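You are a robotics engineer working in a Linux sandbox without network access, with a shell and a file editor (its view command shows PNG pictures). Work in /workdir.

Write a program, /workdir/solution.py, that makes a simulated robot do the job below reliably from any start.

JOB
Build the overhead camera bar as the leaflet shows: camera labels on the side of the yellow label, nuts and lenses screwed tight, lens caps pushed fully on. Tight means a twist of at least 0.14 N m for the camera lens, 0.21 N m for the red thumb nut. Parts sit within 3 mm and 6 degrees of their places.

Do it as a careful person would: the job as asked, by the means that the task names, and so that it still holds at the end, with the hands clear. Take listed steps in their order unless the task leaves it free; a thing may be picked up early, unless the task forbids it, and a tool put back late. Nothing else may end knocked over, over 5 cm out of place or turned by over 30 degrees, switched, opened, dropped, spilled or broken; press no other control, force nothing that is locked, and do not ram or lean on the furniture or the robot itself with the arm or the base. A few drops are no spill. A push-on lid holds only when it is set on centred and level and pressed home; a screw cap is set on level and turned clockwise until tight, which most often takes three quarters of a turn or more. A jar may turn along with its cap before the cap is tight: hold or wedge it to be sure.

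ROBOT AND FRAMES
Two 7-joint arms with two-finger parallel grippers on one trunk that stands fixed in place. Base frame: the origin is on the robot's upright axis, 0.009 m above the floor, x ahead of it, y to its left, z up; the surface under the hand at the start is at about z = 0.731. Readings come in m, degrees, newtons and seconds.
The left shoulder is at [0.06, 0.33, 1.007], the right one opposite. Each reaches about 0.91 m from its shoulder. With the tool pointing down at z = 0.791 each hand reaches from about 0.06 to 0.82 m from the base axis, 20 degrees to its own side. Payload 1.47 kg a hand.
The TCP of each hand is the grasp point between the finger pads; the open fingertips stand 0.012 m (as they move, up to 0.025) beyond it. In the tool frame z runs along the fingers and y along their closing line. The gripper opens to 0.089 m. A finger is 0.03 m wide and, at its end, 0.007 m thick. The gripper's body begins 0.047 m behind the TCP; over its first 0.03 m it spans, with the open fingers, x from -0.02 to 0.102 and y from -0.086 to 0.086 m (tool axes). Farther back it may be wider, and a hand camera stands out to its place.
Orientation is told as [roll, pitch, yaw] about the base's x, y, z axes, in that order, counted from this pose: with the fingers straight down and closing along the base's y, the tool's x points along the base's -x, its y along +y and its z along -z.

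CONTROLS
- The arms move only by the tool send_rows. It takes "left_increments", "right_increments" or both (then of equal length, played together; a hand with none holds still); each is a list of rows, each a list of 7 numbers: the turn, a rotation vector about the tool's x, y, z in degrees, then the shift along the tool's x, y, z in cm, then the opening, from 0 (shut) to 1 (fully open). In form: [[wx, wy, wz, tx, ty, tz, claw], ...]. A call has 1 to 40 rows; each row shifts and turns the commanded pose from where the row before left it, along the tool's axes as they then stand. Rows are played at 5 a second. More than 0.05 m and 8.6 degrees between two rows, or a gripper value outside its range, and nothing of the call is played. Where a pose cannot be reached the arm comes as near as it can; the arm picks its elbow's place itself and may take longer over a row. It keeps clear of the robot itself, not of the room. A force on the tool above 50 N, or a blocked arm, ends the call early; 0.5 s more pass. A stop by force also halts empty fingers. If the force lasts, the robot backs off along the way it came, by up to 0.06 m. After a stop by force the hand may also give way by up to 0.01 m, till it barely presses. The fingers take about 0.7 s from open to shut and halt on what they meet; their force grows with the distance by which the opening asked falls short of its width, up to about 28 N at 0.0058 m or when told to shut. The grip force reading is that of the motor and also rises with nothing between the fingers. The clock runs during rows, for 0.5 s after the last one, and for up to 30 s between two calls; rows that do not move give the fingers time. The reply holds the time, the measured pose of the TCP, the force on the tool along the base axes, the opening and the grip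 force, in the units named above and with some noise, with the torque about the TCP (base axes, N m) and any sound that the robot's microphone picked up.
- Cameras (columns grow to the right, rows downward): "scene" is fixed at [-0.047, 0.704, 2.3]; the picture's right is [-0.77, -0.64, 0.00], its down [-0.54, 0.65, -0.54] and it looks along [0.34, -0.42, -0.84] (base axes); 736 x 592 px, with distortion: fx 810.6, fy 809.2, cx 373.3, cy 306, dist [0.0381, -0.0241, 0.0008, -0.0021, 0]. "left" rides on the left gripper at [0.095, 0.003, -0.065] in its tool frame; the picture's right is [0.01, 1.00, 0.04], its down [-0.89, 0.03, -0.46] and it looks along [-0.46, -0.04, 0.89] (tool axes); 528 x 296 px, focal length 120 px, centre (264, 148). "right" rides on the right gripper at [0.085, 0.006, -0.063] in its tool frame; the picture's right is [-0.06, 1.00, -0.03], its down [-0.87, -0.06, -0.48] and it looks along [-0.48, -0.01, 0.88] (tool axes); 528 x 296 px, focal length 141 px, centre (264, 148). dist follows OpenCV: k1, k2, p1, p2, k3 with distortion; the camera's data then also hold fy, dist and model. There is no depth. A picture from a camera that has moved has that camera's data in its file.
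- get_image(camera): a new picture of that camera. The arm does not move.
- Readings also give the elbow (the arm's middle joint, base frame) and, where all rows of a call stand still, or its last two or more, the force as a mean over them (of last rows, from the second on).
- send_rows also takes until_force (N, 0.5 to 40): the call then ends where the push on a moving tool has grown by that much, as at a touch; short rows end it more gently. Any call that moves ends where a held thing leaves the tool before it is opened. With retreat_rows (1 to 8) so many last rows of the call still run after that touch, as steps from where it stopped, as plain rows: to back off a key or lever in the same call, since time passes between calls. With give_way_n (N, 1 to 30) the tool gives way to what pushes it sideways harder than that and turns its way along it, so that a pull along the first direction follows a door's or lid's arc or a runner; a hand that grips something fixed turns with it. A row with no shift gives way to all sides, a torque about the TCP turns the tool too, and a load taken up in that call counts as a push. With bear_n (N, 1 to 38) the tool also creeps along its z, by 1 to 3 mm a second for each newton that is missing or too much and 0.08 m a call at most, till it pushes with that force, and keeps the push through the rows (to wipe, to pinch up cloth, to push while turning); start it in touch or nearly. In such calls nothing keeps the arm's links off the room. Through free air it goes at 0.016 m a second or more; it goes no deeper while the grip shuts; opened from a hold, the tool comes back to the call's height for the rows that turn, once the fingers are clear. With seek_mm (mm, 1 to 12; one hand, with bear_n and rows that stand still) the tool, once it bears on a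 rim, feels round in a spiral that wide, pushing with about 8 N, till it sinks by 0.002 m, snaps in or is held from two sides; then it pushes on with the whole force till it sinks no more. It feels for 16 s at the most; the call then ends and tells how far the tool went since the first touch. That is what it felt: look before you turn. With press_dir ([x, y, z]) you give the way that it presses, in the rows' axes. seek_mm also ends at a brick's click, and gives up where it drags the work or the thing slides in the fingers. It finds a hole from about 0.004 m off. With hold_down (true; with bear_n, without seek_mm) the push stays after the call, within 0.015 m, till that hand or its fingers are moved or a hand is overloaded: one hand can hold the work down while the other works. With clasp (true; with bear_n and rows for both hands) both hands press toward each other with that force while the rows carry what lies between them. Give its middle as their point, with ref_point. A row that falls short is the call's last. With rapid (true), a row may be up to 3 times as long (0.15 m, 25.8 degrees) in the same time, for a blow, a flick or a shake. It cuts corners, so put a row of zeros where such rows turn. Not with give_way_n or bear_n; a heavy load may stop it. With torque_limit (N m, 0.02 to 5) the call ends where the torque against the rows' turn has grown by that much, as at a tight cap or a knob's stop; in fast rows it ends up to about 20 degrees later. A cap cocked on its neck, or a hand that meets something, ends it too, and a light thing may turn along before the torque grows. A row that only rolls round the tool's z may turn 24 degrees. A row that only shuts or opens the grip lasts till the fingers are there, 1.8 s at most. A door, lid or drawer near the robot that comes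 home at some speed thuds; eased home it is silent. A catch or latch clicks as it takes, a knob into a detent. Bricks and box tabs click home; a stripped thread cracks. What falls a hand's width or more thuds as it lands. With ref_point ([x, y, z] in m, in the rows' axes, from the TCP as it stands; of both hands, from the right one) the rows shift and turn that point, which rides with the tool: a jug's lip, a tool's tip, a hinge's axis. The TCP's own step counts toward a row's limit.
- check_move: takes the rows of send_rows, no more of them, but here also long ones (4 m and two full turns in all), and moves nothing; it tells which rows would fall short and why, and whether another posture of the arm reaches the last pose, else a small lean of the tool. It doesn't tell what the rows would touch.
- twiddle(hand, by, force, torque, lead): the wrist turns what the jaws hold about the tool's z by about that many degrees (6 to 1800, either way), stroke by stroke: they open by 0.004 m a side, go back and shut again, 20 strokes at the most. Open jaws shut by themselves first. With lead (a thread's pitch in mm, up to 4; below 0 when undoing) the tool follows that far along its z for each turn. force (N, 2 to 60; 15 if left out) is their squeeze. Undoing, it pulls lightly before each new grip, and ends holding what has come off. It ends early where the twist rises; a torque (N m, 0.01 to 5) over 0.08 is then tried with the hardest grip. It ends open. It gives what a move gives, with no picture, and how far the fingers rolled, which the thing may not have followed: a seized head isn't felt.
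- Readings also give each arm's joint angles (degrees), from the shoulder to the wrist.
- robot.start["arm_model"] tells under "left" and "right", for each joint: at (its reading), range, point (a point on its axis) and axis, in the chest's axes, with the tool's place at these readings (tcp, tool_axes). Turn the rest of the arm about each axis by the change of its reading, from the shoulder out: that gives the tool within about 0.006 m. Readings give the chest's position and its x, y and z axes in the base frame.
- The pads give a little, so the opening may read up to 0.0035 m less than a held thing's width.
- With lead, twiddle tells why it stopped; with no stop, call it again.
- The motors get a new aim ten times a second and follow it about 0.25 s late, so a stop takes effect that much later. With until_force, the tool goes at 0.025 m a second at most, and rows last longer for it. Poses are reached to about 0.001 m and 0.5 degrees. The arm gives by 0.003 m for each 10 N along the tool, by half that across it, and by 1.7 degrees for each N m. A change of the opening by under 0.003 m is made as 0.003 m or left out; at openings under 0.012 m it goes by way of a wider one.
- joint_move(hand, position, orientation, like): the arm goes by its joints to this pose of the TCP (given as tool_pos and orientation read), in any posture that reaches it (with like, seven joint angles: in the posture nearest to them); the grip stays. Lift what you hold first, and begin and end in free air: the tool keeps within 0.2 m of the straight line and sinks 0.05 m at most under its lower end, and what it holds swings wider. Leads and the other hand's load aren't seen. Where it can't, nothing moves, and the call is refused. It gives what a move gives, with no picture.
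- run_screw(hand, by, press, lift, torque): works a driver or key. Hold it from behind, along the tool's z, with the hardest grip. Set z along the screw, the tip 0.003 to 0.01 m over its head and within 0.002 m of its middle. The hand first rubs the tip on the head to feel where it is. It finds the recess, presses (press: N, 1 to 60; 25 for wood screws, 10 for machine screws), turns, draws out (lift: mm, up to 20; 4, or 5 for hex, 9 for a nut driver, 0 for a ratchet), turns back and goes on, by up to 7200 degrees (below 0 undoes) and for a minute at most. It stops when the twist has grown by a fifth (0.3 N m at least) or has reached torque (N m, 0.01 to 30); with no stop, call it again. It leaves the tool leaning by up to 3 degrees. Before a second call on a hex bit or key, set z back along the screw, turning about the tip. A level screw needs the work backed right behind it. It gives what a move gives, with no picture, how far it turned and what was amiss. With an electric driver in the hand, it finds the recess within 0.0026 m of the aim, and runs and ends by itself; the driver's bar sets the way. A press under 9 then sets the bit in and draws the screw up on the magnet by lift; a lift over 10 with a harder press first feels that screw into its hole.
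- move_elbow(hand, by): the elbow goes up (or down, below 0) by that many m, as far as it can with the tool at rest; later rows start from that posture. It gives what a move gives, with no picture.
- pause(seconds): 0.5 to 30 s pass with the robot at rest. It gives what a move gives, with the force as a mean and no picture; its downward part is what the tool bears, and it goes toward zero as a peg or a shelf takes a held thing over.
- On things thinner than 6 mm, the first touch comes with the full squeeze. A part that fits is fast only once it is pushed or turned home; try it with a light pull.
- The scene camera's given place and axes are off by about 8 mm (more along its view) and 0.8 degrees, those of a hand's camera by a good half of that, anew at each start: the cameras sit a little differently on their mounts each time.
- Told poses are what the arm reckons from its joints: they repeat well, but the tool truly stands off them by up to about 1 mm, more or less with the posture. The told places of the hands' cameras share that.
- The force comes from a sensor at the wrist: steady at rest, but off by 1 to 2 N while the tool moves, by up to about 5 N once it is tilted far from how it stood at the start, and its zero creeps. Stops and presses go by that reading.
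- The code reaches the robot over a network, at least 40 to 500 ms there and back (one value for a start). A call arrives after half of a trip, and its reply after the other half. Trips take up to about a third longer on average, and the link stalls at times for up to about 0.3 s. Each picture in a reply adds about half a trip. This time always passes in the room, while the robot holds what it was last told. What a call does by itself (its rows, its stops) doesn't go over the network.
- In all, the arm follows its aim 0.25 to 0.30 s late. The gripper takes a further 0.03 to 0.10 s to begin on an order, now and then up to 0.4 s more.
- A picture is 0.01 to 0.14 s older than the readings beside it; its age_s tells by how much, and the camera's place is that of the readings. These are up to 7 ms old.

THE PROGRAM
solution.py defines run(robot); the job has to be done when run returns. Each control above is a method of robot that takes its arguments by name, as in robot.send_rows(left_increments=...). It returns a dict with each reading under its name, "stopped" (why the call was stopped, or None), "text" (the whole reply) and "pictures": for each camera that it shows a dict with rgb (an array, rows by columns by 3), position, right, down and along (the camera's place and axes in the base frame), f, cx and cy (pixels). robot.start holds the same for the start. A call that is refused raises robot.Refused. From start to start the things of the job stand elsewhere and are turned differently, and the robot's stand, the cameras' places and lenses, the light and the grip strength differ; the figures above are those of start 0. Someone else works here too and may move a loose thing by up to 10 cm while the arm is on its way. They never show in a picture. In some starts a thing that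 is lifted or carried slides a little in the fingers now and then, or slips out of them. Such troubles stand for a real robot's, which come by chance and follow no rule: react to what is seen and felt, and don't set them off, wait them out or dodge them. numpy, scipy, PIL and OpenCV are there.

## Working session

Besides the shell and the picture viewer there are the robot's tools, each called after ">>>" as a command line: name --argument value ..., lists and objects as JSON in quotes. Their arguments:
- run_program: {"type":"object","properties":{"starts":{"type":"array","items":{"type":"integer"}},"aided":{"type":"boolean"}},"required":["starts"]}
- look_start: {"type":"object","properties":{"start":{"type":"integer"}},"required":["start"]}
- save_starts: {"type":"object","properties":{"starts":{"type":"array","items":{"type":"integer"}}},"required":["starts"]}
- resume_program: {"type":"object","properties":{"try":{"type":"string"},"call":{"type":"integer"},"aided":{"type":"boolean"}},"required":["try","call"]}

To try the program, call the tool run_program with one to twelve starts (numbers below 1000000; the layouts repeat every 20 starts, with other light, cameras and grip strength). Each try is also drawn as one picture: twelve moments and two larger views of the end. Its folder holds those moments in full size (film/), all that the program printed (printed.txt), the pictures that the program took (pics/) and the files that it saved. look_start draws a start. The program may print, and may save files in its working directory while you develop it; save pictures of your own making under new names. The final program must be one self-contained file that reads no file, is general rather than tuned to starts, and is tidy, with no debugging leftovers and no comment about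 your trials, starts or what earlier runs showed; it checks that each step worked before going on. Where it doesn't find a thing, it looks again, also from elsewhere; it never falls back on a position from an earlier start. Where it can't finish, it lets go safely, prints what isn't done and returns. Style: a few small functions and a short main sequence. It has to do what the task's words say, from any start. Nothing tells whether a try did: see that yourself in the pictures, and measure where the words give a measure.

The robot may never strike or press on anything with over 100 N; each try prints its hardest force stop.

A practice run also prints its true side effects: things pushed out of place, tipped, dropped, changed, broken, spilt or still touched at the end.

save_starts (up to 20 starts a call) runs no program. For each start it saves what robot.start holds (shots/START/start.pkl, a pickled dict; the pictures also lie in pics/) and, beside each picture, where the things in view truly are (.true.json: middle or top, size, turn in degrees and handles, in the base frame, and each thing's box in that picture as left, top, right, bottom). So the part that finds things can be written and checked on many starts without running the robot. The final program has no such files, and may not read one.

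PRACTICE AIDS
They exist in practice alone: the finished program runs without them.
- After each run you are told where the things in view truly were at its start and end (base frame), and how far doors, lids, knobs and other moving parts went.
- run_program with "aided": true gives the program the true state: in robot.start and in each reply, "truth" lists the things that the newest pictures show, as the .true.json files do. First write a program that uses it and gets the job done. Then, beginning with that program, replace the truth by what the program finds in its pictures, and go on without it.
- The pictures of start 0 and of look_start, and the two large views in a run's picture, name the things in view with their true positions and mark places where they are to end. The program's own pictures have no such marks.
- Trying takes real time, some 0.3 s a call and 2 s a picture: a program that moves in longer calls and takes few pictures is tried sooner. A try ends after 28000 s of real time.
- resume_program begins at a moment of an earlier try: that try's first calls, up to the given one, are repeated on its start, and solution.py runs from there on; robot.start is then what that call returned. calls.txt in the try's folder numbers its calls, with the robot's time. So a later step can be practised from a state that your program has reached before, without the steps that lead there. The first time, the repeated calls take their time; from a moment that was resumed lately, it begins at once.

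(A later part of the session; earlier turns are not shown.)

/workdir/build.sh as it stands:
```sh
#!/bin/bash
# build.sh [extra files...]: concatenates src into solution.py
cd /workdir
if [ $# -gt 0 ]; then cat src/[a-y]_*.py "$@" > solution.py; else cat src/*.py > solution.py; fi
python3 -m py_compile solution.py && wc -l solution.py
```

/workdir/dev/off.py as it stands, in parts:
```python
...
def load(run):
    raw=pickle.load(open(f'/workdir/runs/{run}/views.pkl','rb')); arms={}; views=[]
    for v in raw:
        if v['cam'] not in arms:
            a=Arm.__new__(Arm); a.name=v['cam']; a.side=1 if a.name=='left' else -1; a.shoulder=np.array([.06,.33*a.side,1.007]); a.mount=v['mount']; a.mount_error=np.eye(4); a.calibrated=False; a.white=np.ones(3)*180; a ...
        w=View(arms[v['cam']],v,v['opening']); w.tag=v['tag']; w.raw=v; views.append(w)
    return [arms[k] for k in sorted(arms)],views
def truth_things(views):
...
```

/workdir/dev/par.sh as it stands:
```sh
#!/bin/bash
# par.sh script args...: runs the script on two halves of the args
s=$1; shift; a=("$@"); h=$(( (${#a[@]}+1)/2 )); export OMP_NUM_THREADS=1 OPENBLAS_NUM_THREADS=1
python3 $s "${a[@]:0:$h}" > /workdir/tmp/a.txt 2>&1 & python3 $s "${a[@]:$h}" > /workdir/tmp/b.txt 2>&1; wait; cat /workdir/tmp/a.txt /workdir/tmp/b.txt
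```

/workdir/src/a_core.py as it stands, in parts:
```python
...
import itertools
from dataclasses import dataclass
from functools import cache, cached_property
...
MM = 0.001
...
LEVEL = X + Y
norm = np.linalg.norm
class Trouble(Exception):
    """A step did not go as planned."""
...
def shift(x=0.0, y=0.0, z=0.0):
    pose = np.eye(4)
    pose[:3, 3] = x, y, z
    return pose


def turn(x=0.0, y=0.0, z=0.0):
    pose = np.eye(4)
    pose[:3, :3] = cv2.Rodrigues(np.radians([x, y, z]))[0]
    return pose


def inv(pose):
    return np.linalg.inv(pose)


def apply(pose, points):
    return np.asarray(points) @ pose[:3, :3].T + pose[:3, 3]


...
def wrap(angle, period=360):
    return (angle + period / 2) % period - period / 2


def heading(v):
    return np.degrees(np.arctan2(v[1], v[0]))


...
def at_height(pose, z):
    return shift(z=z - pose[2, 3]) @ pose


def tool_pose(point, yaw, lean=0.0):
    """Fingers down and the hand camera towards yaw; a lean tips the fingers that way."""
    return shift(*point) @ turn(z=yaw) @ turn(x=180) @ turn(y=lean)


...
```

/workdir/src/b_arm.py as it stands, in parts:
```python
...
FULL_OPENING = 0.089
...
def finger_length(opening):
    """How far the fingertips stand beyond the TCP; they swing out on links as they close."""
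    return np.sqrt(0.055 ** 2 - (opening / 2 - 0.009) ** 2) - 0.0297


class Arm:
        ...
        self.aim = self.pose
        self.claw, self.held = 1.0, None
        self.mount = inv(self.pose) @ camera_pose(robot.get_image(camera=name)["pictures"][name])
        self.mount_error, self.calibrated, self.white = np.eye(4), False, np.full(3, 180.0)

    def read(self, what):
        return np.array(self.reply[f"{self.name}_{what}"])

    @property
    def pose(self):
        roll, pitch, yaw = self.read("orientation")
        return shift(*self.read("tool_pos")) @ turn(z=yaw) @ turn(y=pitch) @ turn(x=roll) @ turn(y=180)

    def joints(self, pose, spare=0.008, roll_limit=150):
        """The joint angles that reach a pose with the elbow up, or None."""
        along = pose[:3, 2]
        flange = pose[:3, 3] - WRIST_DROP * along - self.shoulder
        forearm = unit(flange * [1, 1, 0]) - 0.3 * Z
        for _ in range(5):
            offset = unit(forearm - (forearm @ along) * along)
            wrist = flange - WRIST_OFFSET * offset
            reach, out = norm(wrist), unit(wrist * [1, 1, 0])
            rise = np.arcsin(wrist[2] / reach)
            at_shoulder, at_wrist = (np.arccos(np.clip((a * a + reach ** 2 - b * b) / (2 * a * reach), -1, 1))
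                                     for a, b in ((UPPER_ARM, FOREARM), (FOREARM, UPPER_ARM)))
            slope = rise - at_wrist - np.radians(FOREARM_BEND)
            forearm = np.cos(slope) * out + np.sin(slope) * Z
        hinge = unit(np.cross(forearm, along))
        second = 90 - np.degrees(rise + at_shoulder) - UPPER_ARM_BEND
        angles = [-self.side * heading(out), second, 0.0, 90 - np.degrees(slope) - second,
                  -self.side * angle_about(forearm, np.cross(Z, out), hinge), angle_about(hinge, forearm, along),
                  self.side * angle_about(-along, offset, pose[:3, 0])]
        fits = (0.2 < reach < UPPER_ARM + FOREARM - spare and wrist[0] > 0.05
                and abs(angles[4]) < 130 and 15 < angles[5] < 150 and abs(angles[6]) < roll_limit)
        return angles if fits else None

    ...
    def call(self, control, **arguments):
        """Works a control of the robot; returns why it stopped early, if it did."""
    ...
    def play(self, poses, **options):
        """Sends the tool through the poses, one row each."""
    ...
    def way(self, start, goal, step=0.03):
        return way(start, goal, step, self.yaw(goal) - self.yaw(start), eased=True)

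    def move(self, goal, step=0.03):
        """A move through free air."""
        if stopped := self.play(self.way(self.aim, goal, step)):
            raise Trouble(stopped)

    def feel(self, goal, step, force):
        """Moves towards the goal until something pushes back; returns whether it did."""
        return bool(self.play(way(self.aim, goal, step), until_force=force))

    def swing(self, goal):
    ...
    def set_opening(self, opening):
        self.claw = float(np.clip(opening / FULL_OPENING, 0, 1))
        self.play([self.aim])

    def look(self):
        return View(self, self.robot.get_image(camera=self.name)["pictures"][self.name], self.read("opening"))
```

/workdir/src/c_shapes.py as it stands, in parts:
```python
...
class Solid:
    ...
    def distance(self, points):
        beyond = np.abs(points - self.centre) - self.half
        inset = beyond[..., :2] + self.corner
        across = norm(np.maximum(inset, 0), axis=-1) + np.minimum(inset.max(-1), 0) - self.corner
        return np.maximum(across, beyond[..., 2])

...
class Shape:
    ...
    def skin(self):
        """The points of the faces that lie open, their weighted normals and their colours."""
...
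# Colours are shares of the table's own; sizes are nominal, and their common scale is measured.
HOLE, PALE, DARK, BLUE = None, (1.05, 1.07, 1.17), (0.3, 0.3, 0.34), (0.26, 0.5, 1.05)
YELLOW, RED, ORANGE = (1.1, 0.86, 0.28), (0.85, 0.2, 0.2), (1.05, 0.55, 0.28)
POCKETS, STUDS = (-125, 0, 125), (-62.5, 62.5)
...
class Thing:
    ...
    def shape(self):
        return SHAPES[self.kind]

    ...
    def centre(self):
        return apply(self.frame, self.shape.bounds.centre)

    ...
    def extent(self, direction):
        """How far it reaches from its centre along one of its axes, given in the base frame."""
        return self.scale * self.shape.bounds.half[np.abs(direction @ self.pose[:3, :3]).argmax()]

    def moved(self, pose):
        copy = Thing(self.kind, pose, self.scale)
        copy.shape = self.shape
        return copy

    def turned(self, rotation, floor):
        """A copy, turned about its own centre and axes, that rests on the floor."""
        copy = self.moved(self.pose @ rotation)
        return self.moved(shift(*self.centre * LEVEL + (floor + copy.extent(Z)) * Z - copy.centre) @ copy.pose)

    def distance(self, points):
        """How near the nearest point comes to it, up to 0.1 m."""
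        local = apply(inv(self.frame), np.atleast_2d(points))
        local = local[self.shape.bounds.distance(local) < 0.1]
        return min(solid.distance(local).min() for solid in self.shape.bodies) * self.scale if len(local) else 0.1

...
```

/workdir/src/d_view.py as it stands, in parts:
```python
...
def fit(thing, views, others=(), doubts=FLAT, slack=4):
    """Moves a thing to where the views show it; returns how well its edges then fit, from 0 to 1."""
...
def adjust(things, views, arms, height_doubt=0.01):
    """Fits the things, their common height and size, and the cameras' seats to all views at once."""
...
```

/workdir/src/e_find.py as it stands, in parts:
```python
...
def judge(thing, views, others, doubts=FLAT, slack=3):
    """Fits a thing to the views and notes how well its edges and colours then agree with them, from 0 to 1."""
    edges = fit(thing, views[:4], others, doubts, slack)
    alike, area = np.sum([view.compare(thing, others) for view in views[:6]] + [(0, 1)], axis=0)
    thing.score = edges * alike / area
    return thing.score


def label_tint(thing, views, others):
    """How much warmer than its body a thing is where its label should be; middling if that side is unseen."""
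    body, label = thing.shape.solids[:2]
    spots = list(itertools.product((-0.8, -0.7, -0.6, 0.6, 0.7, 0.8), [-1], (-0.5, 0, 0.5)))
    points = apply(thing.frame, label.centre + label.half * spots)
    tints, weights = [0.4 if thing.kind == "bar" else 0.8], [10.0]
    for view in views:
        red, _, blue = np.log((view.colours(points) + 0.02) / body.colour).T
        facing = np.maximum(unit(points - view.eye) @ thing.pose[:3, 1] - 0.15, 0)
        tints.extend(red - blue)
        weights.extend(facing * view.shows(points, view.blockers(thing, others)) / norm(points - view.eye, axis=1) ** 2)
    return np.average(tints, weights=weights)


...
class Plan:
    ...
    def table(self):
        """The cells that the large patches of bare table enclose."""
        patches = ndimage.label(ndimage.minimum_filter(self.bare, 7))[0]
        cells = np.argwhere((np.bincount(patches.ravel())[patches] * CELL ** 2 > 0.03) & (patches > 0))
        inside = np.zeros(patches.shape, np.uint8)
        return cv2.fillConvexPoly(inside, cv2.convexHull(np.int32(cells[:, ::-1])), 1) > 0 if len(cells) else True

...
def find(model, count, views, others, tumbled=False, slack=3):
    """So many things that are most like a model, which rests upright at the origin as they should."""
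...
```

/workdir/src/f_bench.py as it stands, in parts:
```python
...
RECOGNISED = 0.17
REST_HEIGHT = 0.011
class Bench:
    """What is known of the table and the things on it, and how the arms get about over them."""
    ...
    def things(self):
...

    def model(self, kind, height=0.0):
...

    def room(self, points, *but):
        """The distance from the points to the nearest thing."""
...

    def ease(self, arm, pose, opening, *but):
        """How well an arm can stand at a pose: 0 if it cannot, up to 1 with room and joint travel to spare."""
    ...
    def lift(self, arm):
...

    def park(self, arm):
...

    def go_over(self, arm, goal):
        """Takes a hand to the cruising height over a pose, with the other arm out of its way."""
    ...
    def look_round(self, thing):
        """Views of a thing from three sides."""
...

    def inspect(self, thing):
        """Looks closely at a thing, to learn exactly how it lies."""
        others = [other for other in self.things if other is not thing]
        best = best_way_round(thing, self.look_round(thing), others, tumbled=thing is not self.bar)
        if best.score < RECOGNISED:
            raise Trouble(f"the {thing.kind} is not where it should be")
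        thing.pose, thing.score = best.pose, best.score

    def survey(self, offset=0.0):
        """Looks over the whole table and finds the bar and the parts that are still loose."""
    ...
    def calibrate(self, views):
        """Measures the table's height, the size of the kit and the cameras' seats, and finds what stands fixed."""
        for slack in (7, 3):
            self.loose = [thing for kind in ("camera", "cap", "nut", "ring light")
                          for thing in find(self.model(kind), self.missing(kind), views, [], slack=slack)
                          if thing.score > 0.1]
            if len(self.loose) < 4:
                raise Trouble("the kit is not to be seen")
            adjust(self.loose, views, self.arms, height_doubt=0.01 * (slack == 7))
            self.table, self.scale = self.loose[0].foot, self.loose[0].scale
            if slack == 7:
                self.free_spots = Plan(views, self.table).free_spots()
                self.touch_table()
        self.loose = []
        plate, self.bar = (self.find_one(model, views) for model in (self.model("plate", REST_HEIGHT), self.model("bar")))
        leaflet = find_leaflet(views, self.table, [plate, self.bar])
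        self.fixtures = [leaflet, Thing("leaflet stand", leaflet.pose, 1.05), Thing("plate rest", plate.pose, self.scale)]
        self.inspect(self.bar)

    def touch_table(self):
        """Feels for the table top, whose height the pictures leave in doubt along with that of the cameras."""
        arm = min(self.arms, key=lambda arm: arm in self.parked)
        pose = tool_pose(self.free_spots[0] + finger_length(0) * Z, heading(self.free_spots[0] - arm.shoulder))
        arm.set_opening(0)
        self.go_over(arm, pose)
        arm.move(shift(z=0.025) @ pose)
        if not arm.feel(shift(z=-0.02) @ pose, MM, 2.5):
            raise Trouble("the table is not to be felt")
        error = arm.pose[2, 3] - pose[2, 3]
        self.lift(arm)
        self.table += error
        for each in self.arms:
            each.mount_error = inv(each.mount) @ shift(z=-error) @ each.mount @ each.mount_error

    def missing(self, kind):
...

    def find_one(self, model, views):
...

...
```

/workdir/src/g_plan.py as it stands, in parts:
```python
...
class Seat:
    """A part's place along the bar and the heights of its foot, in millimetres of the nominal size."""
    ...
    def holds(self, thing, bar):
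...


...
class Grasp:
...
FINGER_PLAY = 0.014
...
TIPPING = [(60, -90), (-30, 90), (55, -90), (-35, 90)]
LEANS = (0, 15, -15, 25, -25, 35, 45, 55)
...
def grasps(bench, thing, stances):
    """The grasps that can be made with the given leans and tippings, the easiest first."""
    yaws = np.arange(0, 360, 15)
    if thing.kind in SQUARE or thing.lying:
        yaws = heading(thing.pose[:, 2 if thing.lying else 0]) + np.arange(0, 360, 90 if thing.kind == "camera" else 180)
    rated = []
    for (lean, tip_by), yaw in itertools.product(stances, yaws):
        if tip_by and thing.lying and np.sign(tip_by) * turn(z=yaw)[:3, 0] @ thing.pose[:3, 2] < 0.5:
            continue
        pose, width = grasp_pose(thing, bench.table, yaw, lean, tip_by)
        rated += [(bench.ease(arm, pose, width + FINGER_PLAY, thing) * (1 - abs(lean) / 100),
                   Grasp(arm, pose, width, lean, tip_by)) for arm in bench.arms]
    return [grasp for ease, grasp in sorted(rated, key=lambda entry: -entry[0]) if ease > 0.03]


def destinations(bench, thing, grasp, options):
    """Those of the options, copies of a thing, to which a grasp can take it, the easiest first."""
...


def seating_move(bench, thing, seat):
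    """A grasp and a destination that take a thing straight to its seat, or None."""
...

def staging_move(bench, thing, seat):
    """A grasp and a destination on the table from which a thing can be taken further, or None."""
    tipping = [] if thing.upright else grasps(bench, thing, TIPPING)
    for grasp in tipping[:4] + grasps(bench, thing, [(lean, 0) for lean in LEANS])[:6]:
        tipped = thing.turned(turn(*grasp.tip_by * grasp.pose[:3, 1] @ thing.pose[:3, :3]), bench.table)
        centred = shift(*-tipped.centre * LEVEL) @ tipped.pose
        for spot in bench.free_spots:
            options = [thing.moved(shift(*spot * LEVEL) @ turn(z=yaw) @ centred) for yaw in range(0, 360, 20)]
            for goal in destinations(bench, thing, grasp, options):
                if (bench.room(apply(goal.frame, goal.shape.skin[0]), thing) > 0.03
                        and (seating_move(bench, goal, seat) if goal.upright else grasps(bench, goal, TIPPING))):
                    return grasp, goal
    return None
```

```bash
cd /workdir && python3 - <<'EOF'
p='/workdir/src/c_shapes.py'; s=open(p).read()
s=s.replace("None, (1.05, 1.07, 1.17), (0.3, 0.3, 0.34), (0.26, 0.5, 1.05)","None, (0.95, 0.97, 1.04), (0.3, 0.3, 0.34), (0.2, 0.36, 0.7)")
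s=s.replace("(1.1, 0.86, 0.28), (0.85, 0.2, 0.2), (1.05, 0.55, 0.28)","(1.0, 0.8, 0.28), (0.56, 0.19, 0.14), (0.97, 0.51, 0.23)")
open(p,'w').write(s)
p='/workdir/src/e_find.py'; s=open(p).read()
s=s.replace('[0.4 if thing.kind == "bar" else 0.8]','[0.4 if thing.kind == "bar" else 0.65]')
open(p,'w').write(s)
p='/workdir/src/b_arm.py'; s=open(p).read()
s=s.replace('''    def feel(self, goal, step, force):
        """Moves towards the goal until something pushes back; returns whether it did."""
        return bool(self.play(way(self.aim, goal, step), until_force=force))
''','''    def lower(self, height, step, force):
        """Goes straight down to a height unless something pushes back; returns how far short it stopped."""
        start = self.aim
        if self.play(way(start, at_height(start, height), step), until_force=force):
            self.aim = at_height(start, self.pose[2, 3])
        return self.aim[2, 3] - height

    def wiggle(self, radius):
        """Rubs round in a small spiral while pressing down lightly."""
        self.play([shift(*radius * np.sin(np.pi * k / 18) * turn(z=60 * k)[:2, 0], -1.3 * MM) @ self.aim
                   for k in range(19)])
''')
s=s.replace('''    def joints(self''','''    @property
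    def holding(self):
        return self.claw == 0 and self.read("opening") > 3 * MM

    def joints(self''')
open(p,'w').write(s)
p='/workdir/src/f_bench.py'; s=open(p).read()
s=s.replace('''        if not arm.feel(shift(z=-0.02) @ pose, MM, 2.5):
''','''        if not arm.lower(pose[2, 3] - 0.02, MM, 2.5):
''')
s=s.replace('''                          for thing in find(self.model(kind), self.missing(kind), views, [], slack=slack)
                          if thing.score > 0.1]''','''                          for thing in find(self.model(kind), self.missing(kind), views, [], slack=slack)]''')
s=s.replace('''        self.loose = []
        plate, self.bar = (self.find_one(model, views) for model in (self.model("plate", REST_HEIGHT), self.model("bar")))
''','''        self.bar = self.find_one(self.model("bar"), views)
        adjust([self.bar] + self.loose, views, self.arms, height_doubt=0)
        self.scale = self.bar.scale
        plate = self.find_one(self.model("plate", REST_HEIGHT), views)
''')
open(p,'w').write(s)
EOF
cat > src/h_handle.py <<'EOF'
# ---------------------------------------------------------------- handling

def approach(bench, arm, pose, thing, clearance):
    """Brings a hand close over a pose at a thing; returns that pose as the thing then proves to lie."""
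    before = thing.pose
    bench.go_over(arm, pose)
    arm.move(shift(z=clearance) @ pose, 0.02)
    if judge(thing, [arm.look()], bench.things) < RECOGNISED or norm((thing.pose - before)[:3, 3]) > 5 * MM:
        raise Trouble(f"the {thing.kind} has moved")
    pose = thing.pose @ inv(before) @ pose
    arm.move(shift(z=clearance) @ pose)
    return pose


def reach_round(bench, arm, pose, width, thing):
    arm.claw = (width + FINGER_PLAY) / FULL_OPENING
    pose = approach(bench, arm, pose, thing, 0.04)
    if arm.lower(pose[2, 3], 4 * MM, 3) > 1.5 * MM:
        raise Trouble("the fingers met something")


def pick(bench, thing, grasp):
    arm = grasp.arm
    reach_round(bench, arm, grasp.pose, grasp.width, thing)
    arm.set_opening(0)
    if abs(arm.read("opening") + 1.5 * MM - grasp.width) > 3.5 * MM:
        release(arm)
        raise Trouble(f"the grip missed the {thing.kind}")
    fit(thing, [arm.look()], bench.things)
    bench.loose.remove(thing)
    arm.held = thing.moved(inv(arm.pose) @ thing.pose)


def release(arm):
    arm.held = None
    arm.set_opening(arm.read("opening") + 0.01)


def check_hold(bench, arm):
    """Looks how the held part lies in the fingers; returns the view and the part."""
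    if not arm.holding:
        raise Trouble(f"the {arm.held.kind} slipped out")
    view = arm.look()
    part = arm.held.moved(view.tool @ arm.held.pose)
    before = part.centre
    if judge(part, [view], []) < RECOGNISED or norm(part.centre - before) > 1.5 * MM:
        raise Trouble(f"the {part.kind} slid in the fingers")
    arm.held = part.moved(inv(view.tool) @ part.pose)
    return view, part


def set_down(bench, arm, goal):
    pose = goal.pose @ inv(arm.held.pose)
    bench.go_over(arm, pose)
    arm.move(shift(z=0.02) @ pose, 0.02)
    arm.lower(pose[2, 3] - 3 * MM, 1.5 * MM, 2)
    release(arm)
    bench.loose.append(goal)


def insert(arm, entry, rest):
    """Feels the held part on to the work, which it meets with the tool at one height and rests on at the other."""
    unloaded = arm.read("force")
    for radius in np.array([1.5, 1.5, 2, 2.5, 3, 3]) * MM:
        arm.lower(max(min(entry, arm.aim[2, 3]) - 5 * MM, rest - 2 * MM), 0.6 * MM, 2) \
            or arm.lower(rest - 2 * MM, 1.5 * MM, 3)
        if arm.aim[2, 3] < rest + 1.5 * MM:
            return
        arm.wiggle(radius)
        arm.play([shift(*np.clip(arm.read("force") - unloaded, -3, 3) * LEVEL * 0.4 * MM) @ arm.aim])
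    raise Trouble(f"the {arm.held.kind} does not go on")


def put_in_seat(bench, arm, goal, seat):
    on_bar, depth = inv(bench.bar.pose) @ goal.pose, (seat.entry - seat.rest) * MM * bench.scale
    bench.go_over(arm, goal.pose @ inv(arm.held.pose))
    for _ in range(2):
        view, part = check_hold(bench, arm)
        if judge(bench.bar, [view], bench.things + [part]) < 2 * RECOGNISED:
            raise Trouble("the bar has moved")
        goal.pose = bench.bar.pose @ on_bar
        pose = goal.pose @ inv(arm.held.pose)
        arm.move(shift(z=depth + 5 * MM) @ pose, 0.015)
    insert(arm, pose[2, 3] + depth, pose[2, 3])
    release(arm)
    bench.loose.append(goal)


def let_go(bench):
    """Sets down whatever a hand still holds, and lifts the hands off the work."""
    for arm in bench.arms:
        if arm.held and arm.holding:
            bench.lift(arm)
            ...
        arm.held = None
        bench.lift(arm)


EOF
cat > src/z_main.py <<'EOF'
# ---------------------------------------------------------------- the job

SEATS = [Seat(kind, along, *heights) for kind, places, *heights in (
    ("camera", POCKETS, 20, 14, 14),
    ("spacer", STUDS, 71.5, 20, 20),
    ("plate", [0], 71.5, 50, 50),
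    ("nut", STUDS, 71.5, 60.7, 55),
    ("lens", POCKETS, 58, 56.9, 54),
    ("ring light", POCKETS, 94, 55, 55),
    ("cap", POCKETS, 94, 85, 85)) for along in places]
THREADS = {"nut": {"lead": 1.0, "torque": 0.28}, "lens": {"lead": 0.8, "torque": 0.21}}
CAP_FORCE = 36


def place(bench, seat):
    """Brings a part to its seat, by way of the table if need be, and makes sure that it sits there."""
    parts = [thing for thing in bench.loose if thing.kind == seat.kind]
    if not parts:
        raise Trouble(f"no {seat.kind} is to be seen")
    thing = min(parts, key=lambda part: norm(part.centre - seat.part(bench.bar).centre))
    for _ in range(7):
        bench.inspect(thing)
        if seat.holds(thing, bench.bar):
            return bench.add_to_bar(thing, seat)
        seating = thing.upright and seating_move(bench, thing, seat)
        if not (move := seating or staging_move(bench, thing, seat)):
            break
        grasp, goal = move
        pick(bench, thing, grasp)
        put_in_seat(bench, grasp.arm, goal, seat) if seating else set_down(bench, grasp.arm, goal)
        thing = goal
    raise Trouble(f"the {seat.kind} cannot be brought to its place")


def grasp_at(bench, seat):
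    for grasp in grasps(bench, seat.part(bench.bar), [(0, 0)]):
        return grasp
    raise Trouble(f"the {seat.kind} is out of reach")


def screw_tight(bench, seat):
    grasp = grasp_at(bench, seat)
    reach_round(bench, grasp.arm, grasp.pose, grasp.width, bench.bar)
    for _ in range(2):
        if "torque asked for" in (grasp.arm.twiddle(**THREADS[seat.kind]) or ""):
            return
    raise Trouble(f"the {seat.kind} does not come tight")


def press_home(bench, seat):
    grasp, cap = grasp_at(bench, seat), seat.part(bench.bar)
    arm = grasp.arm
    arm.claw = 0.0
    pose = approach(bench, arm, at_height(grasp.pose, cap.centre[2] + cap.extent(Z) + finger_length(0)), bench.bar, 0.015)
    if abs(arm.lower(pose[2, 3] - 5 * MM, MM, 3) - 5 * MM) > 2 * MM:
        raise Trouble("the cap is not fully on")
    arm.play([arm.aim] * 10, bear_n=CAP_FORCE)


def insist(bench, step, seat):
    """Does a step; after any trouble it looks over the table afresh and tries again."""
    for offset in (0.04, -0.04, 0.0, 0.07, -0.07):
        try:
            return step(bench, seat)
        except Trouble as trouble:
            print(f"{trouble}; looking again")
        let_go(bench)
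        bench.survey(offset)
    return step(bench, seat)


def run(robot):
    bench = Bench(robot, SEATS)
    steps = [(step, seat) for seat in SEATS
             for step in [place] + [screw_tight] * (seat.kind in THREADS) + [press_home] * (seat.kind == "cap")]
    try:
        bench.survey()
        while steps:
            insist(bench, *steps[0])
            steps.pop(0)
    except Trouble as trouble:
        print(f"stopped: {trouble}")
    for step, seat in steps:
        print(f"not done: {step.__name__.replace('_', ' ')}, {seat.kind} at {seat.along} mm")
    let_go(bench)
    for arm in bench.arms:
        bench.park(arm)
EOF
grep -n "twiddle" dev/e*.py | head; grep -h -i "twid\|rolled" runs/015_start21/printed.txt runs/016_start21/printed.txt | cut -c1-330 | head -12
```

```text
dev/e4.py:23:        R.call('twiddle',hand='right',by=720,force=15,torque=0.3,lead=1.0); st(R,'tw'); extra(R); tr(R,'nut',R.aim[:2,3]); tr(R,'camera bar')
dev/e7.py:9:        R.call('twiddle',hand='right',by=360,force=15,torque=0.3,lead=1.0); st(R,'tw'); extra(R); tr(R,'nut',R.aim[:2,3]); tr(R,'camera bar')
dev/e8.py:5:        R.call('twiddle',hand='right',by=360,force=15,torque=0.3,lead=1.0); st(R,'tw'); extra(R); tr(R,'camera bar')
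dev/e9.py:14:        L.call('twiddle',hand='left',by=360,force=15,torque=0.22,lead=0.8); st(L,'tw'); extra(L); tr(L,'camera lens',L.aim[:2,3])
   TEXT ['fingers rolled: 222.0', 'strokes: 4', 'stopped: the twist at the wrist rose to the torque asked for']
   TEXT ['fingers rolled: 360.0', 'strokes: 4']
   TEXT ['fingers rolled: 360.0', 'strokes: 4']
   TEXT ['fingers rolled: 360.0', 'strokes: 4']
   TEXT ['fingers rolled: 126.0', 'strokes: 3', 'stopped: the twist at the wrist rose to the torque asked for']
```

```bash
cd /workdir && python3 - <<'EOF'
import json,glob,collections
c=collections.Counter()
for f in glob.glob('/workdir/shots/*/pics/000_scene.true.json'):
    for t in json.load(open(f))['things']: c[t['name'],t.get('tilt')]+=1
print(c)
p='/workdir/src/g_plan.py'; s=open(p).read()
i=s.index('def staging_move')
s=s[:i]+'''def resting_places(bench, thing, grasp):
    """Copies of a thing, set down from a grasp on free spots of the table."""
    tipped = thing.turned(turn(*grasp.tip_by * grasp.pose[:3, 1] @ thing.pose[:3, :3]), bench.table)
    centred = shift(*-tipped.centre * LEVEL) @ tipped.pose
    for spot in bench.free_spots:
        options = [thing.moved(shift(*spot * LEVEL) @ turn(z=yaw) @ centred) for yaw in range(0, 360, 20)]
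        yield from [goal for goal in destinations(bench, thing, grasp, options)
                    if bench.room(apply(goal.frame, goal.shape.skin[0]), thing) > 0.03]


def staging_move(bench, thing, seat):
    """A grasp and a destination on the table from which a thing can be taken further, or None."""
    tipping = [] if thing.upright else grasps(bench, thing, TIPPING)
    for grasp in tipping[:4] + grasps(bench, thing, [(lean, 0) for lean in LEANS])[:6]:
        for goal in resting_places(bench, thing, grasp):
            if seating_move(bench, goal, seat) if goal.upright else grasps(bench, goal, TIPPING):
                return grasp, goal
    return None


'''
open(p,'w').write(s)

p='/workdir/src/h_handle.py'; s=open(p).read()
i=s.index('def let_go')
s=s[:i]+'''def carry(bench, thing, grasp, goal, seat):
    """Takes a thing to a seat or, with none given, to a place on the table; it never ends holding it."""
    arm = grasp.arm
    pick(bench, thing, grasp)
    try:
        if seat:
            put_in_seat(bench, arm, goal, seat)
        else:
            set_down(bench, arm, goal)
    finally:
        if arm.holding:
            set_down(bench, arm, next(resting_places(bench, thing, grasp), thing))
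        arm.held = None


'''
open(p,'w').write(s)

p='/workdir/src/f_bench.py'; s=open(p).read()
s=s.replace("tumbled=thing is not self.bar","tumbled=thing.kind == \"lens\"")
s=s.rstrip()+'''

    def add_to_bar(self, seat):
        part = seat.part(self.bar)
        place = np.array([seat.along, 0, seat.home]) * MM
        self.bar.shape = Shape(*self.bar.shape.solids,
                               *(replace(solid, centre=solid.centre + place) for solid in part.shape.solids))
        self.loose = [thing for thing in self.loose if norm(thing.centre - part.centre) > 0.015]
        self.open_seats.remove(seat)


'''
open(p,'w').write(s)
p='/workdir/src/a_core.py'; s=open(p).read()
s=s.replace("import dataclass","import dataclass, replace"); open(p,'w').write(s)

p='/workdir/src/z_main.py'; s=open(p).read()
s=s.replace("return bench.add_to_bar(thing, seat)","return")
s=s.replace('''        pick(bench, thing, grasp)
        put_in_seat(bench, grasp.arm, goal, seat) if seating else set_down(bench, grasp.arm, goal)
''','''        carry(bench, thing, grasp, goal, seating and seat)
''')
s=s.replace('''        if "torque asked for" in (grasp.arm.twiddle(**THREADS[seat.kind]) or ""):
''','''        stopped = grasp.arm.call("twiddle", hand=grasp.arm.name, by=1440, **THREADS[seat.kind])
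        if "torque asked for" in (stopped or ""):
''')
s=s.replace("        let_go(bench)\n        bench.survey","        bench.survey")
i=s.index('def run(')
s=s[:i]+'''def run(robot):
    bench = Bench(robot, SEATS)
    try:
        bench.survey()
        for seat in SEATS:
            insist(bench, place, seat)
            if seat.kind in THREADS:
                insist(bench, screw_tight, seat)
            if seat.kind == "cap":
                insist(bench, press_home, seat)
            bench.add_to_bar(seat)
    except Trouble as trouble:
        print(f"stopped: {trouble}")
    for seat in bench.open_seats:
        print(f"not done: the {seat.kind} {seat.along} mm along the bar")
    for arm in bench.arms:
        bench.park(arm)
'''
open(p,'w').write(s)
EOF
cat > dev/t14.py <<'EOF'
# planning-only test on the truth of saved starts
exec(open('/workdir/dev/off.py').read()); exec(open('/workdir/src/z_main.py').read())
import json
class FakeArm(Arm):
    def __init__(s,name):
        s.name=name; s.side=1 if name=='left' else -1; s.shoulder=np.array([.06,.33*s.side,1.007]); s.claw=1.; s.held=None
        s.aim=tool_pose([.42,.2*s.side,1.02],180); s.mount=shift(.09,0,-.063); s.rows=0
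    def move(s,g,step=.03): s.rows+=len(s.way(s.aim,g,step))+3; s.aim=g
    def swing(s,g): s.aim=g; s.rows+=15
    def read(s,w): return np.zeros(7)
    def look(s): s.rows+=3; return 1
def bench_from(n):
    T={}
    for f in glob.glob(f'/workdir/shots/{n}/pics/*.true.json'):
        for t in json.load(open(f))['things']: T[t['name'],tuple(t['centre'])]=t
    v=types.SimpleNamespace(raw={'truth':list(T.values())}); things=truth_things([v])
    b=Bench.__new__(Bench); b.arms=[FakeArm('left'),FakeArm('right')]; b.parked=set(); b.open_seats=list(SEATS)
    b.bar=[t for t in things if t.kind=='bar'][0]; b.table,b.scale=b.bar.foot,b.bar.scale; b.loose=[t for t in things if t is not b.bar]
    b.fixtures=[Thing('plate rest',t.pose,b.scale) for t in things if t.kind=='plate']
    sp=[np.array([x,y,b.table]) for x in np.arange(.35,.7,.05) for y in np.arange(-.5,.5,.05)]
    b.free_spots=sorted([p for p in sp if all(t.distance(p+.01*Z)>.065 for t in things)],key=lambda p:norm(p[:2]-(.42,0)))[:25]
    return b
for n in map(int,sys.argv[1:]):
    b=bench_from(n); out=[]; t0=time.time()
    for seat in SEATS:
        parts=[t for t in b.loose if t.kind==seat.kind]; o=seat.kind[:3]
        if parts:
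            thing=min(parts,key=lambda p:norm(p.centre-seat.part(b.bar).centre))
            for _ in range(5):
              try:
                k=len(b.look_round(thing)); o+='' if k==3 else f'(v{k})'
                if seat.holds(thing,b.bar): break
                se=thing.upright and seating_move(b,thing,seat); mv=se or staging_move(b,thing,seat)
                if not mv: o+=' NOPLAN %s'%thing.centre; break
                g,goal=mv; a=g.arm; o+=' %s%d'%(a.name[0],g.lean)+'t'*bool(g.tip_by)
                a.claw=(g.width+FINGER_PLAY)/FULL_OPENING; b.go_over(a,g.pose); a.move(g.pose); b.loose.remove(thing); a.held=thing.moved(inv(g.pose)@thing.pose)
                p=goal.pose@inv(a.held.pose); b.go_over(a,p); a.move(p); a.held=None; b.loose.append(goal); thing=goal
              except Trouble as e:
                o+=' TROUBLE '+str(e)
                for a in b.arms: a.held=None
                break
            out.append(o)
        b.add_to_bar(seat)
    print(n,'%.0fs'%(time.time()-t0),'sim %.0f'%(sum(a.rows for a in b.arms)*.2),'|'.join(out),flush=True)
EOF
timeout 550 dev/par.sh dev/t14.py $(seq 0 19)
```

```text
Counter({('blue camera', 0): 96, ('ring light', 0): 96, ('orange lens cap', 0): 96, ('camera lens', 90): 96, ('bar spacer', 0): 64, ('camera bar', 0): 32, ('clamp plate', 0): 32})
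0 3s sim 616 cam l0|cam l0|cam l0 r0|spa r0|spa l0|pla l15|len l-30t r0|len NOPLAN [0.76   0.2301 0.747 ]|len NOPLAN [0.76   0.2301 0.747 ]|rin r0|rin r0|rin(v2) r35 r0|cap r0|cap r0|cap r0
1 4s sim 718 cam l0|cam l0|cam l0|spa l0|spa l0|pla l15|len l-30t l0|len l0 r-30t r0|len l-35t l0|rin l0|rin l15 l0|rin r0|cap l0|cap r0|cap r15 l0
2 5s sim 731 cam l15 l0|cam l0|cam l0|spa l0|spa l0|pla r-25|len l-35t l0|len l-30t l0|len l-30t r0|rin r0 l0|rin l0|rin r0|cap r0 l0|cap r0|cap r0
3 4s sim 699 cam l0|cam l0|cam l0|spa l0|spa l15 r0|pla r0|len l-30t l0|len l-35t l0|len l-35t l0|rin l0|rin r0|rin r0|cap l0|cap l0|cap r0
4 3s sim 611 cam l0|cam l15 l0|cam l0|spa(v2) l25 l0|spa l0|pla r0|len r0 l-30t l0|len(v2) NOPLAN [0.83   0.3609 0.765 ]|len(v2) NOPLAN [0.83   0.3609 0.765 ]|rin l0|rin r0|rin r0|cap l0|cap r0|cap r0
5 4s sim 753 cam l0|cam l0|cam(v2) l45 r0|spa l0|spa l0|pla l0|len(v2) l15 l-30t l0|len l-30t l0|len l-35t l0|rin(v2) r15 l0|rin r0|rin r0|cap l0|cap r0|cap r0
6 4s sim 805 cam l0|cam l15 l0|cam l15 r0|spa l0|spa r0|pla r0|len l-30t l0|len l-30t l0|len l-30t r0|rin r0|rin r0|rin r15 r0|cap r0|cap r0|cap(v2) r55 r0
7 5s sim 841 cam(v2) r15 r0|cam(v2) l15 r0|cam(v2) l0 r0|spa(v2) r25 r0|spa l0 r0|pla r-15|len r-30t r0|len l0 l-30t r0|len l-30t r0|rin r15 r0|rin r0|rin r0|cap r0|cap r0|cap r0
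8 5s sim 800 cam(v2) r25 r0|cam r0|cam l0 r0|spa(v2) l15 r0|spa l0 r0|pla r0|len(v2) l0 l-30t l0|len l-30t r0|len r-30t r0|rin r0|rin r0|rin r15 r0|cap r0|cap r0|cap r0
9 4s sim 775 cam l0|cam l0 r0|cam(v2) l15 r0|spa(v2) r15 l0|spa r0|pla(v2) r35|len(v2) l-30t l0|len l-30t r0|len l-30t r0|rin r0|rin r0|rin r0|cap l0|cap r0|cap r15 r0
10 5s sim 787 cam l0|cam l0|cam l0|spa l15 l0|spa l0|pla l15|len l-30t l0|len l0 l-30t l0|len l-30t l0|rin(v2) r25 l0|rin r0 l0|rin r0|cap l0|cap r0 l0|cap r0
11 6s sim 829 cam l0|cam(v2) l25 l0|cam l15 r0|spa l0|spa l0|pla l15|len l0 l-30t l0|len l-30t l0|len(v2) l-30t l0|rin l0|rin r0 l0|rin r0|cap r15 l0|cap l0|cap(v2) r25 l0
12 5s sim 805 cam r0|cam l0|cam l15 l0|spa r15 l0|spa l0|pla l0|len l-30t l0|len l-15 r-30t r0|len l-30t l0|rin l0|rin r0|rin r0 l0|cap(v2) r0|cap r0|cap r-15 l0
13 5s sim 813 cam l0|cam r0|cam l0 r0|spa r0|spa(v2) l25 l0|pla(v2) l35|len l0 l-30t l0|len r-30t r0|len r-30t r0|rin l0|rin r0|rin(v2) r35 r0|cap l15 l0|cap r0|cap r0
14 4s sim 722 cam r0|cam r0|cam l0|spa l0|spa l0|pla r0|len(v2) r-35t l0|len(v2) l25 l-30t l0|len l-30t l0|rin r0|rin r0|rin r0|cap r15 l0|cap r0|cap r0
15 4s sim 718 cam l0|cam l15 r0|cam r0|spa l0|spa l0|pla(v2) r0|len l-30t l0|len l-30t l0|len l-30t l0|rin r0|rin r0|rin r15 l0|cap r0|cap r0|cap r0
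16 4s sim 786 cam l0|cam(v2) l15 r0|cam r0|spa r0|spa l0|pla r0|len l0 l-30t l0|len l0 l-30t l0|len(v2) l25 r-30t l0|rin l0|rin r0|rin r0|cap r0 l0|cap r0|cap r0
17 4s sim 801 cam(v2) r25 r0|cam l0|cam l0|spa l0|spa l0|pla r0|len l0 l-30t l0|len l0 r-30t r0|len(v2) l25 l-30t l0|rin r0|rin r0|rin r0|cap l0|cap l0|cap r0
18 5s sim 733 cam l0|cam l0|cam(v2) l15 r0|spa l0|spa l0|pla(v2) r0|len r0 l-30t l0|len l-35t l0|len(v2) r25 r-30t r0|rin r0|rin r0|rin(v2) r25 r0|cap r0|cap r0|cap r0
19 5s sim 818 cam r0|cam l0 r0|cam l0|spa l0 r0|spa(v2) l45 r0|pla l25(v2)|len r-30t r0|len r0 r-30t r0|len l-30t l0|rin(v2) r15 r0|rin r0|rin r0|cap r0|cap r0|cap(v2) r25 r0
```

```bash
cd /workdir && ls runs/020_start21/pics | head -8; tail -3 runs/020_start21/calls.txt | cut -c1-200; df -h /workdir | tail -1
python3 - <<'EOF'
p='/workdir/src/g_plan.py'; s=open(p).read()
s=s.replace('''np.arange(0, 360, 90 if thing.kind == "camera" else 180)''','''np.arange(0, 360, 90)''')
s=s.replace('''        rated += [(bench.ease(arm, pose, width + FINGER_PLAY, thing) * (1 - abs(lean) / 100),
                   Grasp(arm, pose, width, lean, tip_by)) for arm in bench.arms]
''','''        by_the_ends = abs(pose[:3, 1] @ thing.pose[:3, 2])
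        rated += [(bench.ease(arm, pose, width + FINGER_PLAY, thing) * (1 - abs(lean) / 100) / (1 + by_the_ends),
                   Grasp(arm, pose, width, lean, tip_by)) for arm in bench.arms if width < FULL_OPENING]
''')
open(p,'w').write(s)
p='/workdir/src/h_handle.py'; s=open(p).read()
s=s.replace('''    fit(thing, [arm.look()], bench.things)
    bench.loose''','''    bench.loose''')
s=s.replace('''    bench.go_over(arm, goal.pose @ inv(arm.held.pose))
    for''','''    check_hold(arm, 4 * MM)
    bench.go_over(arm, goal.pose @ inv(arm.held.pose))
    for''')
s=s.replace("def check_hold(bench, arm):","def check_hold(arm, tolerance):").replace("check_hold(bench, arm)","check_hold(arm, 1.5 * MM)").replace("norm(part.centre - before) > 1.5 * MM","norm(part.centre - before) > tolerance")
open(p,'w').write(s)
EOF
cat > dev/log.py <<'EOF'


# ---------------- dev logging
import pickle, time, traceback
np.set_printoptions(precision=1, suppress=True, linewidth=250)
_N = {'camera bar':'bar','clamp plate':'plate','blue camera':'camera','ring light':'ring light','orange lens cap':'cap','bar spacer':'spacer','camera lens':'lens','red thumb nut':'nut'}
_S = dict(n=2, bench=None, truth=[], clock=0, calls=0, depth=0)
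def log(*a):
    with open('log.txt', 'a') as f: print('%6.1f c%d p%d' % (_S['clock'], _S['calls'], _S['n']), *a, file=f)
def vs_truth(t):
    ts = [u for u in _S['truth'] if _N.get(u['name']) == t.kind]
    if not ts: return ''
    u = min(ts, key=lambda u: norm(u['centre'] - t.centre))
    c = t.centre if t.kind != 'bar' else t.pose[:3, 3] + u['size'][2] / 2 * Z
    return 'err %s yaw %.0f tilt %s' % ((c - u['centre']) * 1000, wrap(heading(t.pose[:, 0]) - u['yaw']) if t.kind in SQUARE else 0, u['tilt'])
def desc(t): return '%s %s up%.0f h%.0f sc%.2f' % (t.kind, t.centre * 1000, t.pose[2, 2], heading(t.pose[:, 2 if t.lying else 0]), t.score)
def pack(t): return (t.kind, t.pose.copy(), t.scale, [(s.centre, s.half, s.corner, s.colour) for s in t.shape.solids] if t.kind == 'bar' else None)
def state(b):
    return dict(table=b.table, scale=b.scale, bar=b.bar and pack(b.bar), loose=[pack(t) for t in b.loose], fixtures=[pack(t) for t in b.fixtures], spots=np.array(b.free_spots), seats=len(b.open_seats), parked=[a.name for a in b.parked], calls=_S['calls'],
                arms={a.name: dict(mount=a.mount, mount_error=a.mount_error, calibrated=a.calibrated, white=a.white, claw=a.claw, aim=a.aim, held=a.held and pack(a.held)) for a in b.arms})
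class Spy:
    def __init__(s, robot): s.robot = robot; s.start = robot.start; s.Refused = robot.Refused
    def __getattr__(s, name):
        def f(**k):
            _S['calls'] += 1
            r = getattr(s.robot, name)(**k); _S['clock'] = r.get('clock', _S['clock'])
            if name == 'get_image':
                _S['n'] += 1; _S['truth'] = r.get('truth') or []
                if b := _S['bench']:
                    a = [a for a in b.arms if a.name == k['camera']][0]; p = dict(r['pictures'][a.name]); del p['rgb']
                    with open('views.pkl', 'ab') as o: pickle.dump(dict(p, n=_S['n'], cam=a.name, opening=a.read('opening'), truth=_S['truth'], state=state(b)), o)
            else:
                h = k.get('hand') or ('left' if 'left_increments' in k else 'right')
                if r.get('sound') or name == 'twiddle' or 'bear_n' in k or (r['stopped'] and 'as much as was asked' not in r['stopped']):
                    log('  !', name, r['stopped'], r.get('sound', ''), r.get('fingers rolled', ''), np.array(r[h + '_tool_pos']) * 1000, r[h + '_force'], r[h + '_opening'])
            return r
        return f
def hook(owner, name, after=None, before=None):
    inner = getattr(owner, name) if owner else globals()[name]
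    def f(*a, **k):
        if before: before(*a, **k)
        try: r = inner(*a, **k)
        except Trouble as e:
            if not hasattr(e, 'told'): e.told = 1; log('TROUBLE in', name, e)
            raise
        if after: after(r, *a, **k)
        return r
    f.__name__ = name
    setattr(owner, name, f) if owner else globals().__setitem__(name, f)
hook(Bench, '__init__', lambda r, b, *a: _S.update(bench=b))
hook(Bench, 'survey', lambda r, b, *a: log('survey table %.1f scale %.4f' % (b.table * 1000, b.scale), len(b.loose), *['\n      ' + desc(t) for t in b.things[:-2]]))
hook(Bench, 'touch_table', lambda r, b: log('touched %.1f' % (b.table * 1000)), lambda b: log('seen %.1f' % (b.table * 1000)))
hook(Bench, 'inspect', lambda r, b, t: log('inspect', desc(t), vs_truth(t)))
hook(Bench, 'go_over')
hook(Bench, 'add_to_bar', lambda r, b, s: (log('DONE', s.kind, s.along), pickle.dump(state(b), open('state%d.pkl' % _S['calls'], 'wb'))))
hook(None, 'approach', lambda r, b, a, p, t, c: log(' approach', desc(t), vs_truth(t)))
hook(None, 'pick', lambda r, b, t, g: log(' picked', g.arm.name, 'lean', g.lean, g.tip_by, 'w %.1f/%.1f' % (g.arm.read('opening') * 1000, g.width * 1000), g.arm.read('force'), 'J', g.arm.read('joint angles')))
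hook(None, 'check_hold', lambda r, a, *t: log('  hold', a.held.centre * 1000, 'sc%.2f' % r[1].score, vs_truth(r[1])))
hook(None, 'insert', lambda r, a, e, z: log('  in %.1f' % (1000 * (a.pose[2, 3] - z)), a.read('force')), lambda a, e, z: (_S.update(depth=z), log('  bar', desc(_S['bench'].bar), vs_truth(_S['bench'].bar), 'lag', (a.pose - a.aim)[:3, 3] * 1000, a.read('force'))))
hook(Arm, 'wiggle', lambda r, a, *k: log('  wiggled at %.1f' % (1000 * (a.pose[2, 3] - _S['depth'])), a.read('force')))
for _f in ('place', 'screw_tight', 'press_home', 'put_in_seat', 'set_down'): hook(None, _f)
_run = run
def run(robot):
    t0 = time.time()
    try: _run(Spy(robot))
    except Exception: log(traceback.format_exc()); print(traceback.format_exc()[-600:])
    print('end clock', _S['clock'], 'real', round(time.time() - t0), 'cpu', round(time.process_time()))
EOF
timeout 550 dev/par.sh dev/t14.py 0 4; ./build.sh src/z_main.py dev/log.py; dev/par.sh dev/t13.py 40 22 25 26 | cut -c1-330
```

```text
269_left.json
269_left.png
270_left.json
270_left.png
271_right.json
271_right.png
274_left.json
274_left.png
299 665.0 s get_image
300 665.2 s get_image
301 669.3 s send_rows
/dev/vda        252G  2.2G   79G   3% /
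/workdir/src/b_arm.py:11: RuntimeWarning: invalid value encountered in sqrt
  return np.sqrt(0.055 ** 2 - (opening / 2 - 0.009) ** 2) - 0.0297
/workdir/src/g_plan.py:45: RuntimeWarning: Mean of empty slice.
  point = -pad[pad[:, 2] + height < thing.centre[2] + thing.extent(Z)].mean(0) * LEVEL
numpy/_core/_methods.py:136: RuntimeWarning: invalid value encountered in divide
  ret = um.true_divide(
0 5s sim 758 cam l0|cam l0|cam l0 r0|spa r0|spa l0|pla l15|len l-30t r0|len l15 l-30t r0|len l-30t r0|rin r0|rin r0|rin(v2) r35 r0|cap r0|cap r0|cap r0
/workdir/src/b_arm.py:11: RuntimeWarning: invalid value encountered in sqrt
  return np.sqrt(0.055 ** 2 - (opening / 2 - 0.009) ** 2) - 0.0297
/workdir/src/g_plan.py:45: RuntimeWarning: Mean of empty slice.
  point = -pad[pad[:, 2] + height < thing.centre[2] + thing.extent(Z)].mean(0) * LEVEL
numpy/_core/_methods.py:136: RuntimeWarning: invalid value encountered in divide
  ret = um.true_divide(
4 5s sim 756 cam l0|cam l15 l0|cam l0|spa(v2) l25 l0|spa l0|pla r0|len r0 l-30t l0|len(v2) l25 l-30t r0|len l-35t l0|rin l0|rin r0|rin r0|cap l0|cap r0|cap r0
1315 solution.py
  pass1 11 0.18:ok 0.17:0mm/180 0.12:0mm/90 0.15:ok 0.13:ok 0.12:ok 0.11:? 0.09:? 0.23:ok 0.21:ok 0.20:ok dz -0.2 s 0.987 25 [0.4033 0.0758 0.7304]
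40 24s 13s [array([ 0. , -0.4, -0.2, -0.1, -0. , -0. ]), array([ 0.3, -0.1,  0.2, -0. , -0. ,  0. ])] s 0.998
   17 bar0.50:ok pla0.61:ok cam0.41:ok cam0.40:ok cam0.39:ok cap0.57:ok cap0.56:ok cap0.48:ok nut0.43:? nut0.40:? len0.58:ok len0.55:ok len0.53:ok rin0.73:ok rin0.51:ok rin0.39:ok spa0.41:ok spa0.34:ok
  pass1 11 0.30:ok 0.29:ok 0.26:ok 0.46:ok 0.37:ok 0.29:ok 0.20:? 0.17:? 0.28:ok 0.28:ok 0.23:ok dz -0.4 s 0.987 25 [0.4061 0.024  0.7354]
22 24s 12s [array([-0.4, -0.4,  0.2, -0. ,  0.1,  0. ]), array([-0.5, -0.7, -0.5, -0.2,  0.1,  0. ])] s 0.999
   17 bar0.49:ok pla0.57:ok cam0.41:ok cam0.41:ok cam0.39:ok cap0.54:ok cap0.45:ok cap0.45:ok nut0.33:? nut0.31:? len0.57:ok len0.53:ok len0.49:ok rin0.55:ok rin0.43:ok rin0.30:ok spa0.56:ok spa0.53:ok
  pass1 11 0.19:ok 0.19:1mm/180 0.15:ok 0.14:ok 0.13:ok 0.11:ok 0.07:? 0.06:? 0.19:ok 0.18:x 0.17:ok dz 1.2 s 0.993 25 [ 0.4082 -0.0264  0.7339]
25 24s 15s [array([-0.1, -0.2, -0.2, -0.1,  0. , -0. ]), array([ 0.7, -0.1, -0.1, -0. , -0.1, -0. ])] s 0.999
   16 bar0.53:ok pla0.64:ok cam0.51:ok cam0.51:ok cam0.51:ok cap0.42:ok cap0.41:ok cap0.39:ok nut0.34:? len0.62:ok len0.61:ok len0.60:ok rin0.70:ok rin0.38:ok rin0.35:ok spa0.70:ok spa0.64:ok
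  pass1 11 0.21:ok 0.18:ok 0.17:0mm/90 0.09:ok 0.09:ok 0.07:ok 0.05:? 0.04:? 0.24:ok 0.18:ok 0.18:ok dz -0.4 s 0.993 25 [ 0.4047 -0.0205  0.7356]
26 24s 13s [array([-0.2, -0. , -0.1,  0. ,  0.1,  0. ]), array([ 0.4, -0.4,  0.1, -0.1, -0.1,  0. ])] s 0.996
   17 bar0.50:ok pla0.63:ok cam0.50:ok cam0.49:ok cam0.45:ok cap0.70:ok cap0.56:ok cap0.54:ok nut0.34:? nut0.34:? len0.61:ok len0.58:2mm/180 len0.57:ok rin0.67:ok rin0.42:ok rin0.41:ok spa0.53:ok spa0.45:ok
```

```bash
cd /workdir && python3 - <<'EOF'
p='/workdir/src/g_plan.py'; s=open(p).read()
s=s.replace('''np.arange(0, 360, 90)''','''np.arange(0, 360, 180 if thing.kind == "plate" else 90)''').replace(" for arm in bench.arms if width < FULL_OPENING]"," for arm in bench.arms]")
open(p,'w').write(s)
EOF
ls runs/021_start40/pics | head -12; head -8 runs/021_start40/calls.txt; ./build.sh src/z_main.py dev/log.py
```

```text
000_left.json
000_left.png
000_right.json
000_right.png
000_scene.json
000_scene.png
001_left.json
001_left.png
002_right.json
002_right.png
007_left.json
007_left.png
1 0.1 s get_image
2 0.3 s get_image
3 4.1 s joint_move
4 9.3 s joint_move
5 10.7 s send_rows
6 10.9 s get_image
7 11.8 s send_rows
8 11.9 s get_image
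1315 solution.py
```

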